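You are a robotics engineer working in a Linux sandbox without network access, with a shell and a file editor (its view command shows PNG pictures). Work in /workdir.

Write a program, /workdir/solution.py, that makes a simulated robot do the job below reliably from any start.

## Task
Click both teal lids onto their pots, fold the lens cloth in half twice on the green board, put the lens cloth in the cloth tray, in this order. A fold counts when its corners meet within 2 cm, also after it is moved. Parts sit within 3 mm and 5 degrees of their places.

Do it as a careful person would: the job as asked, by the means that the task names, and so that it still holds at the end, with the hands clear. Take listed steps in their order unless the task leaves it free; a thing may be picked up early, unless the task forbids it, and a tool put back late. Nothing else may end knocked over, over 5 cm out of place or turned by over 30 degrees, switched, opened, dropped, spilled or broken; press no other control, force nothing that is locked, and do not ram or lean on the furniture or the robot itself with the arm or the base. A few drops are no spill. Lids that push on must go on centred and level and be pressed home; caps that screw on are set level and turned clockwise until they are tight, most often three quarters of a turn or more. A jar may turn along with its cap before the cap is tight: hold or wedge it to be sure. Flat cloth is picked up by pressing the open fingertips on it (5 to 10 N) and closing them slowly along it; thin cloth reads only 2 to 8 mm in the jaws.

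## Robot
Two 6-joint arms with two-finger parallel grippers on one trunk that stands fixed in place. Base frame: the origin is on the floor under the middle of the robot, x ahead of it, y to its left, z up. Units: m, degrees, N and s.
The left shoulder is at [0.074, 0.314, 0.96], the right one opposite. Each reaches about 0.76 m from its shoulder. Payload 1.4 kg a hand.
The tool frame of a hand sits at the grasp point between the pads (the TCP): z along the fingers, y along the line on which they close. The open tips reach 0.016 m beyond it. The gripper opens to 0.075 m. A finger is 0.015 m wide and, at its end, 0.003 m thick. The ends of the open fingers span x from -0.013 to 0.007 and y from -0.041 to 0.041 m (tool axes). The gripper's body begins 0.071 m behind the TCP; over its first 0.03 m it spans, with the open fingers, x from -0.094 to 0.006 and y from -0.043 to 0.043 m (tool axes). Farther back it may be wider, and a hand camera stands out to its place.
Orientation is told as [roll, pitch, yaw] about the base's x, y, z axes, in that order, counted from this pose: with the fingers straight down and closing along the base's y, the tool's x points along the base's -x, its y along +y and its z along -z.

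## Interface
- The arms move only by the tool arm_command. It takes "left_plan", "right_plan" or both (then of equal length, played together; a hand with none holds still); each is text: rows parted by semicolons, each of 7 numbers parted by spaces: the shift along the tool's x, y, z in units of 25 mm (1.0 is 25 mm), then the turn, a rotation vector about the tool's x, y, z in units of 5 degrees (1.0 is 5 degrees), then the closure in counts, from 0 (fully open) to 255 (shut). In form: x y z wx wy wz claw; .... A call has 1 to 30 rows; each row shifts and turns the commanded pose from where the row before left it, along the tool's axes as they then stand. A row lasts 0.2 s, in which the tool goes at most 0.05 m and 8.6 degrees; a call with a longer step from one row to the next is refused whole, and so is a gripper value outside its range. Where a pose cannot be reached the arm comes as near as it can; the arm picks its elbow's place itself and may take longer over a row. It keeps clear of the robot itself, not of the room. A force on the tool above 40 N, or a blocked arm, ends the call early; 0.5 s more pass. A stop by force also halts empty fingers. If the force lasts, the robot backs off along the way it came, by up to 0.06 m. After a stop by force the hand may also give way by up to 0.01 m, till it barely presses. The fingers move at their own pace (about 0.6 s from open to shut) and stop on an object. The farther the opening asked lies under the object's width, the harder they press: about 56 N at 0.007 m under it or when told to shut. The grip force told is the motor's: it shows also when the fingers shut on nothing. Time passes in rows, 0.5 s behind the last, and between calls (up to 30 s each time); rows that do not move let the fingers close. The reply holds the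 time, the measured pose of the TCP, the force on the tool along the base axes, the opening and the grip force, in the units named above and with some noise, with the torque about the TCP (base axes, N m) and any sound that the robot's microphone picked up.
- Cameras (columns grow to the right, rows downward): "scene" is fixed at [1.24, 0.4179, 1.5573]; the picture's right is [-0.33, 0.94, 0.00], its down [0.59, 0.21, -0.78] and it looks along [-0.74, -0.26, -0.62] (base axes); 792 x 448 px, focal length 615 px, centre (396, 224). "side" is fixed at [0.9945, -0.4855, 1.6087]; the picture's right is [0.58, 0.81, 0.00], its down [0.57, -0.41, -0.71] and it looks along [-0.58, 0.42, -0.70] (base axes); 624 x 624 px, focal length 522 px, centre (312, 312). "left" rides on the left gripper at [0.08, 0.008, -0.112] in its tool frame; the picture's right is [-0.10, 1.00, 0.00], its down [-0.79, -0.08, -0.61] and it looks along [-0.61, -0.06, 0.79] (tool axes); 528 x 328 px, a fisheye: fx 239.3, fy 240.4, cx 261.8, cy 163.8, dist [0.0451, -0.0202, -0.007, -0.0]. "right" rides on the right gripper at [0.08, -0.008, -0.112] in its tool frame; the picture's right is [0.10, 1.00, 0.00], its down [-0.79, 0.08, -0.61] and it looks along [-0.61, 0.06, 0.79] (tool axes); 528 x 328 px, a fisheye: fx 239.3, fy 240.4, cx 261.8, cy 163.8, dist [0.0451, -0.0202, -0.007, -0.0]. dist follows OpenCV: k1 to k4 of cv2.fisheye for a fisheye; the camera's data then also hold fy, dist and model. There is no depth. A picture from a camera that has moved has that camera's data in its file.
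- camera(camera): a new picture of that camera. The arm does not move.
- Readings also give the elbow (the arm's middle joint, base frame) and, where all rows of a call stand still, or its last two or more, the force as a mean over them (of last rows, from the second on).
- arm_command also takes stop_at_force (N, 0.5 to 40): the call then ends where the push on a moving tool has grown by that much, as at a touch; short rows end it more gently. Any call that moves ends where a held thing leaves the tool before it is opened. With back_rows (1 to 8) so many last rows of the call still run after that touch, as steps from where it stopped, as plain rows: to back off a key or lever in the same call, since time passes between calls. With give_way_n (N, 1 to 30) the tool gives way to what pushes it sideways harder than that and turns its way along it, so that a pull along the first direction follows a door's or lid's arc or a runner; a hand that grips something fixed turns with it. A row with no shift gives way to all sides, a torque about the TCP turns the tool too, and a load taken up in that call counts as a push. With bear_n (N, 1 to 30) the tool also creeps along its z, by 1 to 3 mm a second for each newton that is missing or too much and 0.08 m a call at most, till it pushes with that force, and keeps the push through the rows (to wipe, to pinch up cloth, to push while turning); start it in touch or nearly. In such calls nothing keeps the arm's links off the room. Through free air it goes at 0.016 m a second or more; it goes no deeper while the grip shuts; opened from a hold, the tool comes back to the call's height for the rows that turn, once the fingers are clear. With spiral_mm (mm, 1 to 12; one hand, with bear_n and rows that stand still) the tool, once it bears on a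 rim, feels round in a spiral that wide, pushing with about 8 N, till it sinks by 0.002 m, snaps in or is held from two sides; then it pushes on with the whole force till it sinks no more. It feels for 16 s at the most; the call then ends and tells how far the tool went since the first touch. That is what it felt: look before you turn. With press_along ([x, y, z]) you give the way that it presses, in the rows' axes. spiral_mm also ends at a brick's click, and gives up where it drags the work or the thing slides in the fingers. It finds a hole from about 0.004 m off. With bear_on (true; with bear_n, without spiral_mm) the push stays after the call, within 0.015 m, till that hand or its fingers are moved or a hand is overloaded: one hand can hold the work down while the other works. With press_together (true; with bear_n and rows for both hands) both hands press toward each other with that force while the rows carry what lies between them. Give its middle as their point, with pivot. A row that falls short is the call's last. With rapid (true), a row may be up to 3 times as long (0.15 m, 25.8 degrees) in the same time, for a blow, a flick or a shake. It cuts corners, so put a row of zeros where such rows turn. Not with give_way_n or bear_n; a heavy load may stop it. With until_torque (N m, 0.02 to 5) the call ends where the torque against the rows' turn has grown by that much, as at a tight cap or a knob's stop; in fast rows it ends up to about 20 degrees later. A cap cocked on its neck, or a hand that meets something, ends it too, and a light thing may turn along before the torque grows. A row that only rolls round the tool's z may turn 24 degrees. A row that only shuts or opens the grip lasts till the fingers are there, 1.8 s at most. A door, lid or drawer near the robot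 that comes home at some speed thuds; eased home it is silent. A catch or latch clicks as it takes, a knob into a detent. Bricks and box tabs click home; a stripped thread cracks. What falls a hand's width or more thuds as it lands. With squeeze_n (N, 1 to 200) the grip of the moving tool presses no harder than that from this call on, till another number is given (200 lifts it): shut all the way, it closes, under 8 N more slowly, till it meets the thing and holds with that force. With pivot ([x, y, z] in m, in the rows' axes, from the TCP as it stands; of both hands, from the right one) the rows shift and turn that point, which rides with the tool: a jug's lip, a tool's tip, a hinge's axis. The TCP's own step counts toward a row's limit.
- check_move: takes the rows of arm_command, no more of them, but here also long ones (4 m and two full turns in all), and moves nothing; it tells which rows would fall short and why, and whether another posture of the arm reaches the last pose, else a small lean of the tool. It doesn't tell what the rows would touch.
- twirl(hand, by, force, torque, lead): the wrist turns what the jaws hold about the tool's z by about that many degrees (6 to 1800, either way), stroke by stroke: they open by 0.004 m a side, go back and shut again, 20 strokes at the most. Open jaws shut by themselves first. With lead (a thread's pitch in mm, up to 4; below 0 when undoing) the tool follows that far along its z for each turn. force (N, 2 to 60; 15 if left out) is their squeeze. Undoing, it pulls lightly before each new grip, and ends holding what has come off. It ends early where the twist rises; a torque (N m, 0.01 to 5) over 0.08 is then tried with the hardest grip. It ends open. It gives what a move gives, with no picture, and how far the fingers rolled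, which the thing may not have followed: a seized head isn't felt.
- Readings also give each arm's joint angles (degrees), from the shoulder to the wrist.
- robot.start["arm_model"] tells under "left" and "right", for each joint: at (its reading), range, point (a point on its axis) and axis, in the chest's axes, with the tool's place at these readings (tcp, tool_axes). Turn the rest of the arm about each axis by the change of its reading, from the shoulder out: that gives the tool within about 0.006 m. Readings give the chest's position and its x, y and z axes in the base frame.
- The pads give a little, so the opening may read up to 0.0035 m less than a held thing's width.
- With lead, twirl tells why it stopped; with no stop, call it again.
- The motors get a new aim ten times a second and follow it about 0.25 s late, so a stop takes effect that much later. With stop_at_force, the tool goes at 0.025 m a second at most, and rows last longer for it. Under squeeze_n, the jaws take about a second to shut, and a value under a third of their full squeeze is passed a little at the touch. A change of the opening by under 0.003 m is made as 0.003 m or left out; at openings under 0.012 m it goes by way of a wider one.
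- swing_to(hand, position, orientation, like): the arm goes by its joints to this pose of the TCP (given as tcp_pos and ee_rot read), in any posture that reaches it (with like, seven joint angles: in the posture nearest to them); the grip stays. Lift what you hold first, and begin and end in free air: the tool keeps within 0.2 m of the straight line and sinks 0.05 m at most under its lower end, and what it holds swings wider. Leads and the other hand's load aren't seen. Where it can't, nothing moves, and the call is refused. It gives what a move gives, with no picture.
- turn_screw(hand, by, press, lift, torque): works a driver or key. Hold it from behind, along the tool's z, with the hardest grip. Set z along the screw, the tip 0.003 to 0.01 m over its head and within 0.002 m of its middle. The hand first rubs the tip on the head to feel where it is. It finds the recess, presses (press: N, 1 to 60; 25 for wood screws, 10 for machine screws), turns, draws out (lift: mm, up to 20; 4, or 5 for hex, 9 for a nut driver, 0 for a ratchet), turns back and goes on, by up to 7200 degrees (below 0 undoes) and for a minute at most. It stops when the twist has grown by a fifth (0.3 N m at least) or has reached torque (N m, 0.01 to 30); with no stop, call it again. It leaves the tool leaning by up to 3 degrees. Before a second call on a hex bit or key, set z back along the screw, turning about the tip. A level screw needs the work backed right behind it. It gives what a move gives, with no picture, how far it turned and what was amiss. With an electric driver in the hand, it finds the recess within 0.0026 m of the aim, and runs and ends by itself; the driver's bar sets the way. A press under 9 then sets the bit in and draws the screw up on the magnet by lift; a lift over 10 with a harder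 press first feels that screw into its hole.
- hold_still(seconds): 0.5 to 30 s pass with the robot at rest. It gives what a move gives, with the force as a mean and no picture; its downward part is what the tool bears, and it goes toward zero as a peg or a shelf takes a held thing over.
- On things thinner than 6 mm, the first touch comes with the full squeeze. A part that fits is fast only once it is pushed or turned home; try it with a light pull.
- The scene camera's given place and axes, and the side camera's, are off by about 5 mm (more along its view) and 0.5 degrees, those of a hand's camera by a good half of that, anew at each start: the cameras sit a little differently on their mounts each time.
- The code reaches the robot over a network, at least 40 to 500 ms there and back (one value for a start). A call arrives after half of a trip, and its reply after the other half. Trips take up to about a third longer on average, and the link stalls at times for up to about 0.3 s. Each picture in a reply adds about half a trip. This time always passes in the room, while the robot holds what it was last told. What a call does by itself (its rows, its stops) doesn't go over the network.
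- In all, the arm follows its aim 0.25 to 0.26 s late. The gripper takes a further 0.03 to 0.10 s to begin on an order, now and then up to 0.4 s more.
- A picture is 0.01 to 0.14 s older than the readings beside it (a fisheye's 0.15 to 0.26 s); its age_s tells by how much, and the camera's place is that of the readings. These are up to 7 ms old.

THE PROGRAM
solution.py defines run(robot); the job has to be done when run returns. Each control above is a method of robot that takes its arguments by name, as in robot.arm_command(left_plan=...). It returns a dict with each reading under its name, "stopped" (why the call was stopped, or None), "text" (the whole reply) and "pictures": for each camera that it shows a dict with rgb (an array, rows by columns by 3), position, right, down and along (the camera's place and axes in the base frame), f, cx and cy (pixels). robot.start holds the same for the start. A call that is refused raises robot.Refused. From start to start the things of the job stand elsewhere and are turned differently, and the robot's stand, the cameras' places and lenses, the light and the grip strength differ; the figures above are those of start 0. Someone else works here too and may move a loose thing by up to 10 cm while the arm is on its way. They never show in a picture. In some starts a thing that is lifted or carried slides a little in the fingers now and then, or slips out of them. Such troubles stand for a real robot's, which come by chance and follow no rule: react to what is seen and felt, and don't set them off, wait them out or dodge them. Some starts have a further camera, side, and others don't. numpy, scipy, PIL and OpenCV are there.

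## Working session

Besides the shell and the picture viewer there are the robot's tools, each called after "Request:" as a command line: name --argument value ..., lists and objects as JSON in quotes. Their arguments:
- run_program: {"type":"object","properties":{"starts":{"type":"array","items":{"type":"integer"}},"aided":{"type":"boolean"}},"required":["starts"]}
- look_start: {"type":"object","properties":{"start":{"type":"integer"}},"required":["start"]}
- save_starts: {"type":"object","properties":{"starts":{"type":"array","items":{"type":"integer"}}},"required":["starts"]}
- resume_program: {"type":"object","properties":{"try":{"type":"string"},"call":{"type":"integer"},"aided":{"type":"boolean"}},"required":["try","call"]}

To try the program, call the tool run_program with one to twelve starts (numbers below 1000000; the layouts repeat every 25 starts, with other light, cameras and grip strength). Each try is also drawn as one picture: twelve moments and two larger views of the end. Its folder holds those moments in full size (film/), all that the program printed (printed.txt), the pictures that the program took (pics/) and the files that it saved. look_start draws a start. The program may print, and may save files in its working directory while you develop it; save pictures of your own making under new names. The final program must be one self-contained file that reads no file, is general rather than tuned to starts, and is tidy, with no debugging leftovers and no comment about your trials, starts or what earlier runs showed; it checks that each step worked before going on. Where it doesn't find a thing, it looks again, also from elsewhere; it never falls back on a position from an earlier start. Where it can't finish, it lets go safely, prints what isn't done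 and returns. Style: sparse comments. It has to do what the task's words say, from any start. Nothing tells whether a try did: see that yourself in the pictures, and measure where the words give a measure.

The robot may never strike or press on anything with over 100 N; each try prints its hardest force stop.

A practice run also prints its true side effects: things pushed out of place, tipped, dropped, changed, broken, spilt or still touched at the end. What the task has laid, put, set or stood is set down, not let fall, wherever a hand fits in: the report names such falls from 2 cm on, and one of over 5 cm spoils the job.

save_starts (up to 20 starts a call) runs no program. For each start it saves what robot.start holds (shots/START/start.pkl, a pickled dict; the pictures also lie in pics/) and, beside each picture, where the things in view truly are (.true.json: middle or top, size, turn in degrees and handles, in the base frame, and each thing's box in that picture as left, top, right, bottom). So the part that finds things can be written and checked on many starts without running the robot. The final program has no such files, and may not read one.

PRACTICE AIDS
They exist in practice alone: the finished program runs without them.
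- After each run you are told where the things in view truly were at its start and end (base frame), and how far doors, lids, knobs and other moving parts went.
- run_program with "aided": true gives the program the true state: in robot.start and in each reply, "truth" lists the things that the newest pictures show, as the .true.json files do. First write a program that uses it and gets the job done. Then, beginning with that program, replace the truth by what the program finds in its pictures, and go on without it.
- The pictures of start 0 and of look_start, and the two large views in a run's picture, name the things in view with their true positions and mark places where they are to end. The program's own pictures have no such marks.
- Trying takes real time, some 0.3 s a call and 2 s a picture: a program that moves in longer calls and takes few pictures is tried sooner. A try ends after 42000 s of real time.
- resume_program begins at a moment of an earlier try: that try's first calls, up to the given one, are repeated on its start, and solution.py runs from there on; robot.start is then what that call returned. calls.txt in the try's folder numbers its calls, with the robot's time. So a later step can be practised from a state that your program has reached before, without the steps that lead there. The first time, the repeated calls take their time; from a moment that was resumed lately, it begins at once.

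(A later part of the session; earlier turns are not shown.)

```bash
cd /workdir/dev; cat src/dbg.py src/e_p0.py src/e_p.py src/e_l.py; cat b
```

```text
VERBOSE=0

import json as _json, pickle as _pickle, os as _os
class Spy:
    """Development only: logs calls and keeps the truth."""
    def __init__(s,robot):
        s.r=robot; s.start=robot.start; s.Refused=robot.Refused; s.n=0; s.f=open('log.jsonl','w'); s.truth={}; s.keep(robot.start); s.t=0; s.npic=0
    def keep(s,r):
        new={}
        for t in r.get('truth') or []:
            if 'centre' in t: new.setdefault(t['name'],[]).append(t)
        s.truth.update(new)
    def __getattr__(s,name):
        def f(**k):
            r=getattr(s.r,name)(**k); s.n+=1; s.keep(r); s.t=r.get('time',s.t)
            d={a:b for a,b in r.items() if a not in('pictures','text','truth')}; d['n']=s.n; d['call']=name
            d['args']={a:(b if not a.endswith('_plan') else b.count(';')+1) for a,b in k.items()}
            d['truth']=[t for n in('lens cloth','teal lid','lens pad holder','green board','cloth tray') for t in s.truth.get(n,[])]
            s.f.write(_json.dumps(d,default=lambda o:np.asarray(o).tolist())+'\n'); s.f.flush()
            return r
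        return f
def mm(v): return np.round(np.asarray(v)*1000).astype(int).tolist()
def cloth_truth(spy): return spy.truth['lens cloth'][0]
def say_cloth(spy,t=''):
    c=cloth_truth(spy); print(f'[{spy.n}]',t,'corners',mm(c['own_corners']),'open',c['lies_open'],'top',c['top_z'])
def say_hand(arms,h,t=''):
    r=arms.reply; print(f'[{arms.robot.n}]',t,h,'tip',mm(arms.tip(h)),'F',r.get(h+'_mean force',r[h+'_force']),'w',r[h+'_width'],r[h+'_finger_force'],r['stopped'] or '')
_shots=[]
def snap(arms,*cams):
    for c in cams or arms.fixed:
        v=arms.look(c); _shots.append((arms.robot.n,c,v))
    _pickle.dump([(n,c,dict(v.__dict__)) for n,c,v in _shots],open('snaps.pkl','wb'))
def save_cal(arms,board,key):
    _os.makedirs('/workdir/dev/cal',exist_ok=True)
    _pickle.dump(({h:(m.errors,m.mount) for h,m in arms.models.items()},arms.fixed_poses,board.centre,board.yaw),open(f'/workdir/dev/cal/{key}.pkl','wb'))
def run_key(): return _os.path.basename(_os.getcwd()).split('start')[1].split('_')[0]
def load_cal(robot):
    st=dict(robot.start); sh=_pickle.load(open(f'/workdir/shots/{run_key()}/start.pkl','rb'))
    keep=robot.start; robot.start=sh; arms=Arms(robot); robot.start=keep
    if 'left_tcp_pos' not in keep: keep=robot.hold_still(seconds=0.5)
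    arms.reply=keep; arms.asked={h:arms.reading(h) for h in HANDS}; arms.opening={h:(0.0 if keep[h+'_finger_force']>3 else min(FULL_WIDTH,arms.width(h))) for h in HANDS}
    m,arms.fixed_poses,c,y=_pickle.load(open(f'/workdir/dev/cal/{run_key()}.pkl','rb'))
    for h in HANDS: arms.models[h].errors,arms.models[h].mount=m[h]
    return arms,Board(c,y)
Spy.lids=lambda s:[(mm(l['centre']),l['tilt']) for l in s.truth.get('teal lid',[])]
def note(cl,t,*cams):
    a=cl.arms; snap(a,*(cams or ['scene'])); c=cloth_truth(a.robot)
    print(f'[{a.robot.n}] t{a.robot.t}',t,mm(c['own_corners']),'open',c['lies_open'],'top',c['top_z'],*[f'{h[0]}{mm(a.tip(h))} w{a.width(h)}' for h in cl.twist])
def begin(robot):
    spy=Spy(robot)
    if _os.path.exists(f'/workdir/dev/cal/{run_key()}.pkl'):
        arms,board=load_cal(spy)
        if spy.start.get('time',1)==0: arms.park(*HANDS)
    else:
        arms=Arms(spy); board=rough_board(arms.look('scene')); arms.park(*HANDS); board,ok=calibrate(arms,board); print('calibrated',ok); save_cal(arms,board,run_key())
    return arms,board
def bite(cl,targets,width=.045,force=12,rows=5,shift=0):
    """targets: hand -> (middle of jaws, yaw, tilt, outward bearing)"""
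    arms=cl.arms; P={};Rs={};O={}
    for h,(xy,yaw,tilt,out) in targets.items():
        O[h]=at(toward(out),0); P[h]=at(xy,BOARD_Z); Rs[h]=aim(yaw,tilt); cl.twist[h]=0
    ab=lambda r:{h:touching(P[h]+r*UP,Rs[h]) for h in P}
    arms.swing({h:(*p,width) for h,p in ab(.09).items()}); arms.move({h:[p] for h,p in ab(.02).items()},rest=1); arms.settle(ab(.016),.0015,2)
    arms.move({h:[p] for h,p in ab(.003).items()},step=.008); arms.press({h:-force*UP for h in P},pace=2); d0={h:arms.pose(h)[0]-ab(0)[h][0] for h in P}
    st=arms.send({h:[(arms.asked[h][1].T@(-O[h]*width/2*shift/rows),np.zeros(3),w) for w in np.linspace(width,0,rows+1)[1:]] for h in P},squeeze_n=200)
    for h in P: print(f'[{arms.robot.n}] bite',h,'yaw',round(bearing(Rs[h][:,1])-90),'off',mm(d0[h]),mm(arms.pose(h)[0]-ab(0)[h][0]),'w',arms.width(h),(st or '')[:90])
    arms.press({h:0 for h in P},pace=4,rest=0)
    for h in P: arms.asked[h]=arms.reading(h); P[h]=at(arms.tip(h),BOARD_Z)
    arms.move({h:[p] for h,p in ab(.025).items()},step=.012,rest=1)
    return P,Rs
def gap(cl):
    c=np.array(cloth_truth(cl.arms.robot)['own_corners']); print('   GAP',mm(norm(c[:,None]-c[None]).max()))
def rigid(cl,P,Rs,path,**k):
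    st=cl.arms.move({h:[touching(P[h]+np.array(d),Rs[h]) for d in path] for h in P},**k)
    if st: print('STOP',st[:100])
def trial(cl,h,edge,yaw,tilt,out,width,inner,force=12,pre=0,shift=0,steps=4,pics=True,lift=.06,roll=0):
    arms=cl.arms; O=at(toward(out),0); P=at(edge,BOARD_Z)+O*(width/2-inner); R=rot_exp(np.cross(O,UP)*-np.radians(roll))@aim(yaw,tilt)
    assert leeway(h,*touching(P,R))>0
    ab=lambda r:touching(P+(r+abs(np.sin(np.radians(roll)))*width/2)*UP,R)
    arms.swing({h:(*ab(.09),width)}); arms.go(h,ab(.02),rest=1); arms.settle({h:ab(.016)},.0015,2); arms.go(h,ab(.003),step=.008); arms.press({h:-force*UP},pace=2)
    o=lambda:mm(arms.pose(h)[0]-ab(0)[0]); log=[o()]; Q=arms.asked[h][1]; z=np.zeros(3)
    if pics: snap(arms,h)
    if pre:
        arms.send({h:[(Q.T@(-O*pre/6),z,width)]*6}); log.append(o())
        if pics: snap(arms,h)
    ws=np.linspace(width,0,steps+1)[1:]
    for group in ([[w] for w in ws] if pics else [ws]):
        st=arms.send({h:[(Q.T@(-O*shift/steps),z,w) for w in group]},squeeze_n=200); log.append(o())
        if pics: snap(arms,h)
    arms.press({h:0},pace=4,rest=1); arms.asked[h]=arms.reading(h); P=at(arms.tip(h),BOARD_Z)
    arms.go(h,ab(.02),ab(lift),step=.015,rest=1); snap(arms,'scene'); print(f'[{arms.robot.n}]',log,arms.width(h),(st or '')[:50])
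    arms.go(h,ab(.006),step=.02); arms.grip({h:.04},2); arms.go(h,ab(.08))
def flip(cl,h,P,R,goal,roll,high,tilt_end=None,n=8,low=.012,pic=True):
    arms=cl.arms; d=at(goal,BOARD_Z)-P; ax=unit(np.cross(UP,d)); path=[]
    R1=R if tilt_end is None else aim(bearing(R[:,1])-90,tilt_end); R1=rot_exp(ax*np.radians(roll))@R1
    for t in np.linspace(0,1,n+1)[1:]:
        a=np.pi*t; path.append(touching(P+d*(1-np.cos(a))/2+UP*(high*np.sin(a)+low*t),between((P,R),(P,R1),t)[1]))
    print('leeway',[round(leeway(h,*p)) for p in path])
    for part in ((path[:4],path[4:6],path[6:]) if pic else (path,)):
        st=arms.go(h,*part,step=.03,rest=1)
        if st: print('STOP',st[:80])
        note(cl,'flip','scene')
    arms.grip({h:.03},3); note(cl,'open','scene'); p,Q=arms.aimed(h); arms.go(h,(p+.03*UP-.02*Q[:,2],Q),(p+.08*UP-.04*Q[:,2],Q),step=.02); cl.twist={}; arms.park(h); note(cl,'quarter','scene','side'); gap(cl)
def rel(cl):
    c=np.array(cloth_truth(cl.arms.robot)['own_corners']); print('   rel',mm(c[:,:2]-c[:,:2].mean(0)))
def lean(h,p,yaw,roll=0,way=90,least=0):
    """fingertips at p; rolled so that the fingers point against the bearing way"""
    Q=rot_exp(at(across(toward(way)),0)*np.radians(roll))
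    poses=[touching(p,Q@aim(yaw,t)) for t in np.arange(least,70,2.5)]
    return max(poses,key=lambda q:min(leeway(h,*q),4))
def corners(cl): return np.array(cloth_truth(cl.arms.robot)['own_corners'])[:,:2]
def lean2(hand,p,yaw,way,roll):
    """like leaning, then rolled so that the fingers point against the bearing way"""
    out=heading(hand,p); Q=rot_exp(at(across(toward(way)),0)*np.radians(roll))
    poses=[with_tip_at(p,rot_z(out)@rot_y(-t)@rot_z(-out)@Q@aim(yaw)) for t in np.arange(0,70,2.5)]
    return max(poses,key=lambda q:min(leeway(hand,*q),4))
def fold1(cl,roll=40,inset=.025,width=.05):
    arms=cl.arms; note(cl,'flat'); c=corners(cl); far=c[np.argsort(-c[:,0])[:2]]; right,left=far[np.argsort(far[:,1])]
    side,way=norm(left-right),unit(left-right); middle,line=(left+right)/2+across(way)*side/2,bearing(way)
    cl.pinch({h:(middle+s*way*(side/2-inset),line,line+90+90*s,-90*s) for h,s in(('left',1),('right',-1))},width)
    span=cl.span()+.008; yaw=cl.board.yaw+90; m=(arms.tip('left')+arms.tip('right'))/2; H=.17; end=-.13; far=end+1.3*H
    def G(pts): return {h:[lean2(h,p+s*at(toward(w),0)*span/2,w+90+90*s+cl.twist[h],yaw+90,r) for p,w,r in pts] for h,s in(('left',1),('right',-1))}
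    arms.move(G([(m+.05*UP,line,0),(m+.11*UP,line,0),(cl.spot((far+end)/2,0,H+.01),yaw,0),(cl.spot(far,0,H),yaw,0)]),step=.03,rest=3)
    arms.move(G([(cl.spot(far+(end-far)*t,0,H+(.01-H)*t),yaw,roll*t) for t in(.25,.5,.75,1)]),step=.03,rest=1); note(cl,'laid')
    arms.grip({h:.018 for h in HANDS},2)
    arms.move(G([(cl.spot(end-.04,0,.025),yaw,roll),(cl.spot(end-.04,0,.09),yaw,roll)]),step=.02); cl.twist={}; arms.park(*HANDS); note(cl,'half','scene','side')
def fold2(cl,off=.027,inner=.038,width=.052):
    arms=cl.arms; c=corners(cl); k=np.argsort(c[:,1]); right,left=c[k[:2]].mean(0),c[k[2:]].mean(0); way=unit(left-right); out=-across(way); side=.316; yaw=bearing(out)
    m=(left+right)/2-way*off
    P,Rs=bite(cl,{'left':(m-out*(side/2-.008)-way*.004,yaw-45,38,180),'right':(m-out*(inner-width/2),yaw+88,38,0)},width=width)
    P['left'][:2]-=.004*out; P['right'][:2]+=.004*out; W=lambda y,z:at(way*y,z)
    rigid(cl,P,Rs,[W(0,.1),W(-.02,.21),W(-.11,.21)],step=.03,rest=3); note(cl,'hang','scene')
    rigid(cl,P,Rs,[W(.14,.006)],step=.03,rest=1); note(cl,'laid','scene')
    arms.grip({h:.03 for h in P},3); rigid(cl,P,Rs,[W(.14,.08)],step=.03); cl.twist={}; arms.park(*HANDS); note(cl,'quarter','scene','side'); gap(cl)
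SIDE=.32
def pairs(cl):
    T=cloth_truth(cl.arms.robot); c=np.array(T['own_corners']); k=np.argsort(c[:,1]); top=cl.topk
    out=[]
    for pr in (k[2:],k[:2]):
        t,b=(pr if pr[0] in top else pr[::-1]); out.append(mm(c[t]-c[b]))
    return out,mm(T['top_z']-BOARD_Z),T['lies_open']
def fold1b(cl,roll=40,inset=.015,width=.045,extra=.008,shake=0,H=.17,bias=0,run=1.3,force=7):
    arms=cl.arms; S=cl.see(); snap(arms,'scene'); c=corners(cl); cl.topk=np.argsort(-c[:,0])[:2]
    tips=sorted(S.tips(),key=lambda t:-cl.board.local(t.place)[0])[:2]; tips.sort(key=lambda t:-t.place[1]); P={};E={}
    for h,t,s in zip(HANDS,tips,(1,-1)):
        k=next(k for k in range(40,200) if norm(S.along(t.index,s*k*TOP.cell)-t.place)>SIDE/2-.003-bias); E[h]=S.along(t.index,s*k*TOP.cell)
    way=unit(E['left']-E['right']); line=bearing(way)
    cl.pinch({h:(E[h]-s*way*inset,line,line+90+90*s,-90*s) for h,s in(('left',1),('right',-1))},width,force)
    span=cl.span()+extra; yaw=cl.board.yaw+90; m=(arms.tip('left')+arms.tip('right'))/2; end=-.13; far=end+run*H
    def G(pts): return {h:[lean2(h,p+s*at(toward(w),0)*span/2,w+90+90*s+cl.twist[h],yaw+90,r) for p,w,r in pts] for h,s in(('left',1),('right',-1))}
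    arms.move(G([(m+.05*UP,line,0),(m+.11*UP,line,0),(cl.spot((far+end)/2,0,H+.01),yaw,0),(cl.spot(far,0,H),yaw,0)]),step=.03,rest=3)
    if shake: arms.move(G([(cl.spot(far+d,0,H+.02),yaw,0) for d in(-.04,0,-.04,0)]),step=.045,rest=4)
    st=arms.move(G([(cl.spot(far+(end-far)*t,0,H+(.01-H)*t),yaw,roll*t) for t in(.25,.5,.75,1)]),step=.03,rest=1)
    arms.grip({h:.018 for h in HANDS},2)
    arms.move(G([(cl.spot(end-.04,0,.025),yaw,roll),(cl.spot(end-.04,0,.09),yaw,roll)]),step=.02); cl.twist={}; arms.park(*HANDS); snap(arms,'scene')
    return pairs(cl),mm([norm(c[cl.topk]-t.place).min() for t in tips]),mm(norm(E['left']-E['right']))
def unfold(cl):
    c=corners(cl)[cl.topk]; left,right=c[np.argsort(-c[:,1])]; way=unit(left-right); line=bearing(way)
    cl.pinch({h:(p-s*way*.018+across(way)*.03,line,line+90+90*s,-90*s) for h,p,s in(('left',left,1),('right',right,-1))},.04)
    cl.lay(cl.span()+.008,.29,-.165); cl.let_go(*HANDS)
def run(robot):
    arms,board=begin(robot); cl=Cloth(arms,board)
    for k in (dict(),dict(roll=0),dict(inset=.01,width=.04),dict(extra=.02),dict(shake=1,run=1.6),dict(),dict(roll=0,extra=.02),dict(inset=.01,width=.04,extra=.02)):
        print(arms.robot.n,k,fold1b(cl,**k)); unfold(cl)
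def run(robot):
    spy=Spy(robot); arms=Arms(spy)
    board=rough_board(View(robot.start['pictures']['scene']))
    arms.park('left'); board,ok=calibrate(arms,board); save_cal(arms,board,run_key()); print('cal',ok,spy.n)
    Lids(arms,board).run(); arms.park('left'); snap(arms,'scene')
#!/bin/bash
cd /workdir/dev; ./build.sh a_geo.py b_robot.py c_lids.py d_see.py f_cloth.py dbg.py "$@"
```

```bash
cd /workdir/dev; cat src/c_lids.py; cat z.py; cat show.py
```

```text
# ---------------------------------------------------------------- finding lids, pots and the tray

LID_RADIUS, LID_HEIGHT = 0.026, 0.013
POT_RADIUS, POT_Z, POT_GAP = 0.0222, 0.798, 0.080
LOOSE_Z, HOME_Z = TABLE_Z + LID_HEIGHT, 0.803
LEFT_SIDE = Plan((0.25, -0.2), (0.78, 0.6), 0.002)


class Tray(Board):
    half = vec(0.115, 0.115)
    floor, rim = 0.754, 0.770


def stencil(plan, reach):
    size = int(reach / plan.cell)
    return (np.indices((2 * size + 1,) * 2)[::-1].transpose(1, 2, 0) - size) * plan.cell


def mean_under(image, weights):
    return cv2.filter2D(np.asarray(image, np.float32), -1, weights / np.abs(weights).sum(),
                        borderType=cv2.BORDER_CONSTANT)


def find_tray(view):
    """The square that is grey within and wood without."""
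    image, seen = BENCH.draw(view, view.smooth(), 0.76)
    grey, offsets = np.clip(hues(image)[1], -0.35, 0.0) * seen, stencil(BENCH, 0.2)
    best, tray = 0.12, None
    for yaw in range(-45, 45, 3):
        beyond = Tray((0, 0), yaw).beyond(offsets)
        bands = [((low < beyond) & (beyond < high)) * 1.0 for low, high in ((-0.025, 0), (0, 0.02))]
        shares = [mean_under(seen, band) for band in bands]
        inner, outer = (mean_under(grey, band) / (share + 0.05) for band, share in zip(bands, shares))
        score = (inner - outer) * (np.minimum(*shares) > 0.5) * (inner > -0.15) * (BENCH.xy[..., 1] > 0.15)
        if score.max() > best:
            best, tray = score.max(), Tray(BENCH.xy.reshape(-1, 2)[score.argmax()], yaw)
    return tray


def round_tops(view, z, radius, coloured):
    """Middles of the plain round tops of that size and colour at height z, the clearest first."""
    image, seen = LEFT_SIDE.draw(view, view.smooth(), z)
    offsets = stencil(LEFT_SIDE, radius + 0.006)
    ring = np.exp(-((norm(offsets) - radius) / LEFT_SIDE.cell) ** 2)
    core = (norm(offsets) < radius - 0.005) * 1.0
    gx, gy = (cv2.Sobel(np.log(image + 6), -1, *order) / 8 * seen[..., None] for order in ((1, 0), (0, 1)))
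    xx, xy, yy = ((a * b).sum(-1) for a, b in ((gx, gx), (gx, gy), (gy, gy)))
    energy = xx + yy + 0.003
    nx, ny = unit(offsets).transpose(2, 0, 1)
    edges = mean_under((xx - yy) / energy, ring * (nx * nx - ny * ny)) + mean_under(2 * xy / energy, ring * nx * ny)
    score = (edges * 2 / np.pi - mean_under(1 - 0.003 / energy, core)) * seen * coloured(*hues(mean_under(image, core)))
    tops = (score == ndimage.maximum_filter(score, 19)) & (score > 0.34)
    return list(LEFT_SIDE.xy[tops][np.argsort(-score[tops])])


def lids_in(view, z=LOOSE_Z):
    return round_tops(view, z, LID_RADIUS, lambda a, b: a > 0.15)


def pots_in(view):
    return round_tops(view, POT_Z, POT_RADIUS, lambda a, b: (np.abs(a) < 0.17) & (b > -0.22))


def fit_round(view, top, axes, radius, height, spread):
    """Fit a short cylinder's rims to edges; returns its top's middle, its axes and the share of rim found.

    spread tells how far it may lie from the guess along its three axes (m) and about its first two (radians).
    """
    image = view.smooth(0.6)
    outward = np.c_[toward(np.arange(0, 360, 4)).T, np.zeros(90)]
    facing = outward[outward[:, :2] @ unit((axes.T @ (view.p - top))[:2]) > (0.4 if height else 1)]
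    own = np.r_[radius * outward, radius * facing - height * UP]
    ahead = own + 0.001 * np.cross(UP, np.r_[outward, facing])

    def pose(x):
        return top + axes @ (x[:3] * spread[:3]), axes @ rot_exp(np.r_[x[3:] * spread[3:], 0])

    def pixels(x, points=own):
        p, R = pose(x)
        return view.pixel(p + points @ R.T)

    x = np.zeros(5)
    for reach in (6, 4, 2.5, 2):
        guess, steps = pixels(x), np.arange(-reach, reach + 0.01, 0.25)
        normal = unit(pixels(x, ahead) - guess)[:, ::-1] * vec(-1, 1)
        lines, half = guess[:, None] + steps[:, None] * normal[:, None], 0.5 * normal[:, None]
        slope = norm(np.stack([view.sample(image[..., k], lines + half) - view.sample(image[..., k], lines - half)
                               for k in range(3)], -1))
        nearest = steps[(slope * np.exp(-0.5 * (steps / reach) ** 2)).argmax(1)]
        slope *= np.abs(steps - nearest[:, None]) < 0.8
        offset = steps[slope.argmax(1)]
        found = (np.abs(offset) < reach - 0.1) & (slope.max(1) > 3) & view.inside(guess)

        def misses(x):
            return (((pixels(x) - guess) * normal).sum(1) - offset) * found

        x = least_squares(lambda x: np.r_[reach / 4 * np.arctan(4 * misses(x) / reach), 0.7 * x], x).x
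    return (*pose(x), np.mean(found & (np.abs(misses(x)) < 0.8)))


def close_up(view, near, z, lid):
    """Top of the lid or bare pot that a hand's picture shows nearest to where it was thought to be."""
    size = (LID_RADIUS, LID_HEIGHT) if lid else (POT_RADIUS, 0)
    for xy in sorted(lids_in(view, z) if lid else pots_in(view), key=lambda xy: norm(xy - near)):
        top, _, share = fit_round(view, at(xy, z), np.eye(3), *size, vec(0.008, 0.008, 0.005, 0.01, 0.01))
        print('   close_up', lid, mm(top), round(share, 2))  # DEBUG
        if share > 0.6 and abs(top[2] - z) < 0.016 and norm(xy - near) < 0.15:
            return top if lid else view.on_level(view.pixel(top), z)
    return None


def views(arms, hand, places):
    """Pictures from the fixed cameras with the hand out of their way, then from the hand over these places."""
    arms.park(hand)
    for name in arms.fixed:
        yield arms.look(name)
    for xy in places:
        arms.swing({hand: overhead(arms, hand, at(xy, TABLE_Z), 0.32)}, rest=2)
        yield arms.look(hand)


def overhead(arms, hand, target, height):
    """A pose in reach from which the hand's camera sees target from as straight above as it can."""
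    shift, turn = arms.models[hand].camera_mount()
    now, clear = inverse(hand, *arms.aimed(hand))[0], unit(vec(0, -0.38, 1))
    own = np.c_[vec(1, 0, 0), np.cross(clear, vec(1, 0, 0)), clear]
    for back in np.arange(0, 0.5, 0.03):
        eye = target + at(-back * toward(heading(hand, target)), height)
        along, poses = unit(target - eye), []
        for yaw in range(-180, 180, 15):
            right = unit(np.cross(at(toward(yaw), 0), along))
            R = np.c_[right, np.cross(along, right), along] @ own.T @ turn.T
            if leeway(hand, eye - R @ shift, R) > 2:
                poses.append((eye - R @ shift, R))
        if poses:
            return min(poses, key=lambda pose: np.abs(inverse(hand, *pose)[0] - now).max())
    raise Trouble("a place to be looked at is out of reach")


LEFT_PLACES = [(0.47, 0.2), (0.42, 0.35), (0.45, 0.05), (0.6, 0.25), (0.47, 0.5)]


def search(arms, hand, places, finder, what):
    for view in views(arms, hand, places):
        found = finder(view)
        if found is not None:
            return found
    raise Trouble(what + " could not be found")


# ---------------------------------------------------------------- putting the lids on

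class Lids:
    """Takes each lid with the left hand, leaning as far as its pot's distance asks, and presses it home."""

    hand = "left"
    OPEN = 0.068

    def __init__(self, arms, board):
        self.arms, self.board = arms, board
        self.home, self.taken_from = [], None

    def run(self):
        for _ in range(8):
            pot, lid, others = self.survey()
            tilt = next((t for t in range(20, 38, 2) if self.reaches(pot, t, 2)), 38)
            held = self.take(at(lid, self.board.height(lid) + LID_HEIGHT), tilt, others)
            if held and self.put_on(held, pot, tilt) and len(self.home) == 2:
                return
        raise Trouble("a lid would not go onto its pot")

    def reaches(self, pot, tilt, margin):
        R = aim(heading(self.hand, pot), tilt)
        return all(leeway(self.hand, *self.over(at(pot, z), R)) > margin for z in (HOME_Z, HOME_Z + 0.075))

    def survey(self):
        """The farthest bare pot, a loose lid, and the other things near them."""
        pots = lids = []
        for view in views(self.arms, self.hand, LEFT_PLACES):
            bare, tops = pots_in(view), lids_in(view, HOME_Z)
            pairs = [(abs(norm(a - b) - POT_GAP), a, b) for a in bare for b in (tops if self.home else bare)]
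            off, a, b = min(pairs, key=lambda pair: pair[0], default=(1, None, None))
            if off < 0.008:
                pots = [a, b] if self.home else sorted([a, b], key=lambda p: -norm(p - BASE[self.hand][:2]))
                self.home = [b] * len(self.home)
            if pots:
                lids = lids or [xy for xy in lids_in(view) if all(
                    norm(view.on_level(view.pixel(at(xy, LOOSE_Z)), HOME_Z)[:2] - p) > 0.03 for p in self.home)]
            if lids:
                return pots[0], lids[0], pots + lids[1:]
        raise Trouble("a lid or its pot could not be found")

    @staticmethod
    def over(top, R):
        """Pose of the hand about a lid with that top, the fingers' ends just above its lower rim."""
        sunk = 0.005 * -R[2, 2] + 0.008 * abs(R[2, 0])
        return top + UP * (max(sunk - 0.0045, 0) - LID_HEIGHT / 2) - R @ vec(-0.001, 0, 0.011), R

    def free_aim(self, top, tilt, others):
        """Axes in reach that keep the fingers and the camera off the neighbours."""
        def merit(twist):
            p, R = self.over(top, aim(heading(self.hand, top) + twist, tilt))
            gaps = [0.012]
            for part, size in (((0, 0.04, 0.01), 0.006), ((0, -0.04, 0.01), 0.006), ((0.08, 0, -0.112), 0.04)):
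                point = p + R @ part
                if point[2] - size < HOME_Z:
                    gaps += [norm(point[:2] - xy) - LID_RADIUS - size for xy in others]
                if point[2] - size < BOARD_Z and self.board.beyond(top) > 0:
                    gaps.append(self.board.beyond(point) - size)
            reach = min(leeway(self.hand, p + UP * rise, R) for rise in (0, 0.08))
            return min(reach, 1) + 1000 * min(gaps) - abs(twist) / 40

        return aim(heading(self.hand, top) + max(range(-90, 91, 15), key=merit), tilt)

    def take(self, top, tilt, others):
        """Grip a lid; returns its top's middle and its axes in the tool frame."""
        arms, hand = self.arms, self.hand
        for _ in range(3):
            R = self.free_aim(top, tilt, others)
            arms.swing({hand: (*self.over(top + 0.08 * UP, R), self.OPEN)}, rest=2)
            seen = close_up(arms.look(hand), top[:2], top[2], lid=True)
            if seen is None:
                return None
            moved, top = norm(seen - top) > 0.02, seen
            if moved:
                continue
            arms.go(hand, self.over(top + 0.02 * UP, R), step=0.03, rest=1)
            seen = close_up(arms.look(hand), top[:2], top[2], lid=True)
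            if seen is not None and norm(seen - top) < 0.01:
                break
            arms.go(hand, self.over(top + 0.08 * UP, R))
        else:
            return None
        top = self.taken_from = seen
        arms.settle({hand: self.over(top + 0.015 * UP, R)}, 0.002, 1)
        arms.go(hand, self.over(top, R), step=0.01, rest=1)
        p, Q = arms.pose(hand)
        say_hand(arms, hand, 'at lid'); print('   off', mm(p - self.over(top, R)[0]))  # DEBUG
        arms.grip({hand: 0.0}, squeeze_n=38)
        arms.go(hand, self.over(top + 0.03 * UP, R), self.over(at(top, 0.865), R), step=0.025, rest=1)
        if self.holding():
            return Q.T @ (top - p) * vec(1, 0, 1), Q.T @ rot_z(bearing(Q[:, 1]) - 90)
        arms.grip({hand: self.OPEN})
        return None

    def holding(self):
        return 0.044 < self.arms.width(self.hand) < 0.056

    def in_hand(self, view, held):
        """Where the lid sits in the fingers now; it may have slid."""
        p, R = view.tool
        fits = []
        for shift in ((0, 0, 0), (4, 0, 0), (-4, 0, 0), (0, 0, 4), (0, 0, -4), (9, 0, 0), (-9, 0, 0)):
            fits.append(fit_round(view, p + R @ (held[0] + held[1] @ shift / 1000), R @ held[1], LID_RADIUS,
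                                  LID_HEIGHT, vec(0.003, 0.003, 0.003, 0.01, 0.1)))
            if fits[-1][2] > 0.7:
                break
        top, axes, share = max(fits, key=lambda fit: fit[2])
        print('   in hand', mm(held[0]), mm(R.T @ (top - p)), np.round(np.degrees(rot_log((R @ held[1]).T @ axes)), 1), round(share, 2), len(fits))  # DEBUG
        return (R.T @ (top - p), R.T @ axes) if share > 0.5 else held

    def put_on(self, held, pot, tilt):
        arms, hand = self.arms, self.hand
        target = at(pot, POT_Z)

        def holding_at(rise):
            R = rot_z(heading(hand, target)) @ held[1].T
            return target + UP * (HOME_Z - POT_Z + rise) - R @ held[0], R

        for _ in range(5):
            arms.go(hand, holding_at(0.075), step=0.03, rest=2)
            if not self.holding():
                break
            view = arms.look(hand)
            held, seen = self.in_hand(view, held), close_up(view, target[:2], POT_Z, lid=False)
            if seen is None:
                target[:2] = self.find_pot_again(target)
                continue
            moved, target = norm(seen[:2] - target[:2]) > 0.015, seen
            if not self.reaches(target, tilt, -5):
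                break
            if moved:
                continue
            arms.go(hand, holding_at(0.016), step=0.025, rest=1)
            arms.settle({hand: holding_at(0.014)}, 0.0007)
            arms.heard = ""
            arms.go(hand, holding_at(0), step=0.005)
            arms.press({hand: -4 * UP})
            p, R = arms.pose(hand)
            gap = (p + R @ held[0])[2] - holding_at(0)[0][2] - (holding_at(0)[1] @ held[0])[2]
            say_hand(arms, hand, 'set'); print('   gap', mm(gap), mm(p - holding_at(0)[0]), arms.robot.lids())  # DEBUG
            if gap < 0.0045 and self.holding():
                self.press_home((12, 19))
                arms.grip({hand: self.OPEN - 0.004})
                arms.go(hand, holding_at(0.07), step=0.025, rest=2)
                return self.check(target, tilt)
            arms.press({hand: 0})
        self.put_down(held)
        return False

    def find_pot_again(self, target):
        for name in self.arms.fixed:
            for xy in pots_in(self.arms.look(name)):
                if norm(xy - target[:2]) < 0.15:
                    return xy
        return target[:2] - 0.03 * toward(heading(self.hand, target))

    def press_home(self, forces):
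        """Press in steps till the lid snaps; leaning a little with the fingers spares the soft wrist."""
        arms, hand = self.arms, self.hand
        along = unit(-UP + np.clip(-arms.pose(hand)[1][:, 0][2] - 0.18, 0, 0.2) * at(toward(heading(hand, arms.tip(hand))), 0))
        for force in forces:
            stopped = arms.press({hand: force * along}, pace=2, rest=2)
            say_hand(arms, hand, f'press {force} {arms.heard}')  # DEBUG
            if stopped or "snap" in arms.heard:
                break
        arms.press({hand: 0}, pace=4)

    def check(self, target, tilt):
        """After a click the lid has to be seen on its pot; without one it is pressed again from above."""
        arms, hand = self.arms, self.hand
        top = close_up(arms.look(hand), target[:2], HOME_Z, lid=True)
        if top is None or norm(top[:2] - target[:2]) > 0.02:
            return False
        if "snap" not in arms.heard:
            R = aim(heading(hand, top), tilt)
            arms.go(hand, (*with_tip_at(top + 0.03 * UP, R), 0.02), with_tip_at(top + 0.006 * UP, R), step=0.015)
            arms.settle({hand: with_tip_at(top + 0.006 * UP, R)}, 0.002, 1)
            self.press_home((19, 25, 31, 37))
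            arms.go(hand, with_tip_at(top + 0.06 * UP, R))
            if "snap" not in arms.heard:
                print("A lid was pressed as hard as is safe, but no click was heard.")
        self.home.append(target[:2])
        return True

    def put_down(self, held):
        """Set a lid that would not go on back where it lay."""
        arms, hand = self.arms, self.hand
        if self.holding():
            top = self.taken_from
            R = rot_z(heading(hand, top)) @ held[1].T
            arms.go(hand, (at(top, 0.87) - R @ held[0], R), (top - R @ held[0], R), step=0.025, rest=1)
        arms.grip({hand: self.OPEN})
        p, R = arms.aimed(hand)
        arms.go(hand, (at(p, 0.87), R))
exec(open('dl.py').read())
# z.py run[,run] cols size width [cams]: pictures cropped about the cloth, with its true corners
cols=int(sys.argv[2]); S=int(sys.argv[3]); W=float(sys.argv[4]); ims=[]; sel=sys.argv[5].split(',') if len(sys.argv)>5 else None
for pre in sys.argv[1].split(','):
  for run in sorted(os.path.basename(g) for g in glob.glob(f'/workdir/runs/{pre}*')):
    L={d['n']:d for d in map(json.loads,open(f'../runs/{run}/log.jsonl'))}; sn=snaps(run)
    for n,cam,v in sn[-int(os.environ.get('LAST',0)):]:
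        if sel and cam not in sel and str(n) not in sel: continue
        T=[t for t in L[n]['truth'] if t['name']=='lens cloth']
        c=np.array(T[0]['centre'])+vec(0,0,.01); u=v.pixel(c); k=S/(W*v.focal[0]/norm(c-v.p))
        if cam in HANDS: u=v.pixel(v.tool[0]+v.tool[1]@TIP); k=S/400
        o=vec(S/2,S*.42); im=cv2.warpAffine(v.rgb,np.c_[k*np.eye(2),o-k*u],(S,int(S*.8)),flags=cv2.INTER_CUBIC)
        for j,p in enumerate(T[0]['own_corners']): w=tuple(np.round((v.pixel(p)-u)*k+o).astype(int).tolist()); cv2.circle(im,w,3,(255,0,0),1); cv2.putText(im,str(j),w,0,.45,(255,0,0),1)
        ims.append(label(im,f'{run} {n} {cam}'))
grid(ims,min(cols,len(ims)),'s1.png')
exec(open('dl.py').read())
# show.py run[,run] [cols] [size] [cams]: fixed cameras cropped about the board, hand cameras whole
cols=int(sys.argv[2]) if len(sys.argv)>2 else 4; S=int(sys.argv[3]) if len(sys.argv)>3 else 460
sel=sys.argv[4].split(',') if len(sys.argv)>4 else None
ims=[]
for run in sys.argv[1].split(','):
  for run in sorted(os.path.basename(g) for g in glob.glob(f'/workdir/runs/{run}*')):
    st=int(run.split('start')[1].split('_')[0])%25; c=np.array(truth(st,'green board')[0]['centre'])+vec(-.04,-.03,.1)
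    for n,cam,v in snaps(run):
        if sel and cam not in sel: continue
        if cam in HANDS: im=cv2.resize(v.rgb[:,40:-40],None,fx=S/448,fy=S/448,interpolation=cv2.INTER_CUBIC)
        else:
            u=v.pixel(c); k=S/(0.64*v.focal[0]/norm(c-v.p)); im=cv2.warpAffine(v.rgb,np.array([[k,0,S/2-k*u[0]],[0,k,S*.4-k*u[1]]]),(S,int(S*.85)),flags=cv2.INTER_CUBIC)
        ims.append(label(im,f'{run} {n} {cam}'))
grid(ims,cols,'s1.png')
```

```bash
cd /workdir; ls runs; ls runs/039*/ ; cat runs/039*/printed.txt | head -30; cat shots/0/pics/000_scene.true.json | python3 -c "
import json,sys
d=json.load(sys.stdin)
for t in (d if isinstance(d,list) else d.get('things',d)): print(t)
"
```

```text
003_start0
004_start0
004_start25
004_start5
005_start0
005_start17
005_start2
006_start0
007_start0
008_start0
008_start17
008_start2
008_start23
009_start17
010_start17
011_start17
012_start17
013_start17
014_start15
014_start17
014_start4
015_start15
015_start4
016_start0
017_start17
018_start0
019_start0
020_start0
021_start0
022_start0
022_start17
022_start2
022_start4
023_start0
023_start23
023_start4
024_start0
025_start0
026_start0
027_start0
028_start0
029_start0
030_start0
031_start0
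032_start0
033_start0
034_start0
035_start0
036_start0
037_start0
038_start0
039_start0
calls.txt
film
film.png
log.jsonl
pics
printed.txt
snaps.pkl
solution.py
0 {} (([[16, 33, 13], [1, 1, 2]], 20, 0.5), [5, 5], 304)
32 {'roll': 0} (([[-5, -14, 1], [0, 0, 1]], 13, 0.5), [9, 3], 318)
64 {'inset': 0.01, 'width': 0.04} (([[-4, 20, 8], [-2, 3, 1]], 16, 0.5), [1, 3], 317)
95 {'extra': 0.02} (([[28, -27, 0], [-2, -21, 0]], 16, 0.53), [13, 4], 318)
126 {'shake': 1, 'run': 1.6} (([[11, 26, 0], [1, 4, 0]], 12, 0.51), [3, 4], 316)
159 {} (([[17, -22, 0], [-3, -12, 0]], 17, 0.5), [12, 5], 316)
  closing stopped [0.0137, 0.0113]
  closing stopped [0.0074, 0.0056]
190 {'roll': 0, 'extra': 0.02} (([[11, 21, 0], [-1, 5, 1]], 10, 0.5), [3, 5], 314)
Traceback (most recent call last):
  File "solution.py", line 1348, in run
    print(arms.robot.n,k,fold1b(cl,**k)); unfold(cl)
                         ~~~~~~^^^^^^^^
  File "solution.py", line 1332, in fold1b
    cl.pinch({h:(E[h]-s*way*inset,line,line+90+90*s,-90*s) for h,s in(('left',1),('right',-1))},width,force)
    ~~~~~~~~^^^^^^^^^^^^^^^^^^^^^^^^^^^^^^^^^^^^^^^^^^^^^^^^^^^^^^^^^^^^^^^^^^^^^^^^^^^^^^^^^^^^^^^^^^^^^^^^
  File "solution.py", line 1084, in pinch
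    self.check()
    ~~~~~~~~~~^^
  File "solution.py", line 1088, in check
    raise Slip("the cloth is not in the fingers")
<run_path>.Slip: the cloth is not in the fingers
{'name': 'lens pad holder', 'centre': [0.554, 0.279, 0.774], 'size': [0.14, 0.06, 0.048], 'yaw': -89.0, 'tilt': 0, 'foot_top_z': [0.75, 0.798], 'box': [410, 310, 498, 368]}
{'name': 'teal lid', 'centre': [0.434, 0.369, 0.756], 'size': [0.052, 0.052, 0.013], 'yaw': -79.0, 'tilt': 0, 'foot_top_z': [0.75, 0.763], 'box': [505, 294, 535, 320]}
{'name': 'teal lid', 'centre': [0.454, 0.281, 0.756], 'size': [0.052, 0.052, 0.013], 'yaw': -73.0, 'tilt': 0, 'foot_top_z': [0.75, 0.763], 'box': [455, 290, 484, 315]}
{'name': 'lens cloth', 'centre': [0.469, -0.308, 0.77], 'corners': [[0.566, -0.263, 0.751], [0.36, -0.224, 0.751], [0.339, -0.34, 0.751], [0.468, -0.423, 0.751]], 'top_z': 0.808, 'own_corners': [[0.567, -0.278, 0.751], [0.519, -0.367, 0.751], [0.489, -0.356, 0.781], [0.36, -0.224, 0.751]], 'lies_open': 0.3, 'box': [142, 200, 251, 278]}
{'name': 'green board', 'top': [0.494, -0.007, 0.762], 'size': [0.36, 0.34], 'yaw': -92.0}
{'name': 'cloth tray', 'top': [0.45, 0.581, 0.754], 'size': [0.222, 0.222], 'yaw': -89.0}
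{'name': 'green board', 'centre': [0.494, -0.007, 0.756], 'size': [0.36, 0.34, 0.012], 'yaw': -92.0, 'tilt': 0, 'foot_top_z': [0.75, 0.762], 'box': [181, 209, 435, 380]}
{'name': 'cloth tray', 'centre': [0.45, 0.581, 0.76], 'size': [0.23, 0.23, 0.02], 'yaw': -89.0, 'tilt': 0, 'foot_top_z': [0.75, 0.77], 'box': [566, 278, 725, 419]}
```

```bash
cd /workdir/dev; cat dl.py; cat top.py; cat t13.py; python3 z.py 039 4 480 0.5
```

```text
import json,glob,os,pickle,sys
for _f in os.environ.get('MODS','a_geo b_robot').split(): exec(open(f'/workdir/dev/src/{_f}.py').read())
np.set_printoptions(suppress=True,linewidth=200)
def loadpic(f):
    d=json.load(open(f[:-4]+'.json')); d['rgb']=cv2.imread(f)[...,::-1].copy(); return d
def start(s): return pickle.load(open(f'/workdir/shots/{s}/start.pkl','rb'))
def truth(s,n): return [t for t in json.load(open(f'/workdir/shots/{s}/pics/000_scene.true.json'))['things'] if t['name']==n and 'centre' in t]
def mkview(d):
    v=View.__new__(View); v.__dict__.update(d); return v
def snaps(run): return [(n,c,mkview(d)) for n,c,d in pickle.load(open(f'/workdir/runs/{run}/snaps.pkl','rb'))]
def grid(ims,cols,out):
    h=max(i.shape[0] for i in ims); w=max(i.shape[1] for i in ims); rows=(len(ims)+cols-1)//cols
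    S=np.zeros((rows*h,cols*w,3),np.uint8)
    for k,i in enumerate(ims): S[k//cols*h:k//cols*h+i.shape[0],k%cols*w:k%cols*w+i.shape[1]]=i
    cv2.imwrite(out,S[...,::-1])
def label(im,t):
    im=np.ascontiguousarray(im).copy(); cv2.putText(im,str(t),(3,14),0,0.5,(0,0,0),3); cv2.putText(im,str(t),(3,14),0,0.5,(0,255,255),1); return im
def mm(v): return np.round(np.asarray(v)*1000).astype(int).tolist()
class Replay:
    def __init__(s,run,st):
        s.start=start(st); s.files=sorted(f for f in glob.glob(f'/workdir/runs/{run}/pics/*.png') if not os.path.basename(f).startswith('000')); s.i=0
        s.last=s.start
    def camera(s,camera):
        f=s.files[s.i]; s.i+=1; assert camera in f,(camera,f); return {'pictures':{camera:loadpic(f)}}
    def arm_command(s,**k): return s.start
def topimg(v,m,half,z=.757,cell=.001):
    P=Plan(np.asarray(m)-half,np.asarray(m)+half,cell); im,ok=P.draw(v,v.rgb,z); im=np.ascontiguousarray((im*ok[...,None].astype(np.uint8))[::-1,::-1].transpose(1,0,2))
    def px(p): i=P.index(np.asarray(p)[...,:2]); return np.round(np.stack([im.shape[1]-1-i[...,1],im.shape[0]-1-i[...,0]],-1)).astype(np.int32)
    return im,px
exec(open('dl.py').read())
# top.py run:n[,n] ... : pictures redrawn from above with true corners
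ims=[]; half=float(os.environ.get('H',.21)); cell=float(os.environ.get('C',.0009))
for a in sys.argv[1:]:
    pre,ns=a.split(':') if ':' in a else (a,None)
    for run in sorted(os.path.basename(g) for g in glob.glob(f'/workdir/runs/{pre}*')):
        L={d['n']:d for d in map(json.loads,open(f'../runs/{run}/log.jsonl'))}; st=int(run.split('start')[1].split('_')[0])%25
        sn=snaps(run)
        for n,cam,v in sn:
            if ns and str(n) not in ns.split(',') and not(ns=='last' and n==sn[-1][0]): continue
            T=[t for t in L[n]['truth'] if t['name']=='lens cloth']
            m=np.array(T[0]['centre'][:2]) if T else np.array(truth(st,'green board')[0]['centre'][:2])
            im,px=topimg(v,m,half,z=.763,cell=cell)
            for t in T:
                for j,p in enumerate(t['own_corners']): w=tuple(px(p).tolist()); cv2.circle(im,w,3,(255,0,0),1); cv2.putText(im,str(j),w,0,.5,(255,0,0),1)
            ims.append(label(im,f'{run} {n} {cam}'))
grid(ims,min(len(ims),int(os.environ.get('N',4))),'s1.png')
exec(open('dl.py').read())
run=sys.argv[1]; idx=[int(i) for i in sys.argv[2].split(',')]; c=np.array(eval(sys.argv[3])); W=float(sys.argv[4]); S=int(sys.argv[5]) if len(sys.argv)>5 else 600
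L={d['n']:d for d in map(json.loads,open(f'../runs/{run}/log.jsonl'))}; ims=[]
for n,cam,v in snaps(run):
    if n not in idx: continue
    u=v.pixel(c); k=S/(W*v.focal[0]/norm(c-v.p)); im=cv2.warpAffine(v.rgb,np.array([[k,0,S/2-k*u[0]],[0,k,S/2-k*u[1]]]),(S,S),flags=cv2.INTER_CUBIC)
    for t in L[n]['truth']:
        if t['name']=='lens cloth':
            for j,p in enumerate(t['own_corners']): w=tuple(np.round((v.pixel(p)-u)*k+S/2).astype(int).tolist()); cv2.circle(im,w,4,(255,0,0),1); cv2.putText(im,str(j),w,0,.5,(255,0,0),1)
    ims.append(label(im,f'{n} {cam}'))
grid(ims,min(len(ims),3),'s1.png')
```

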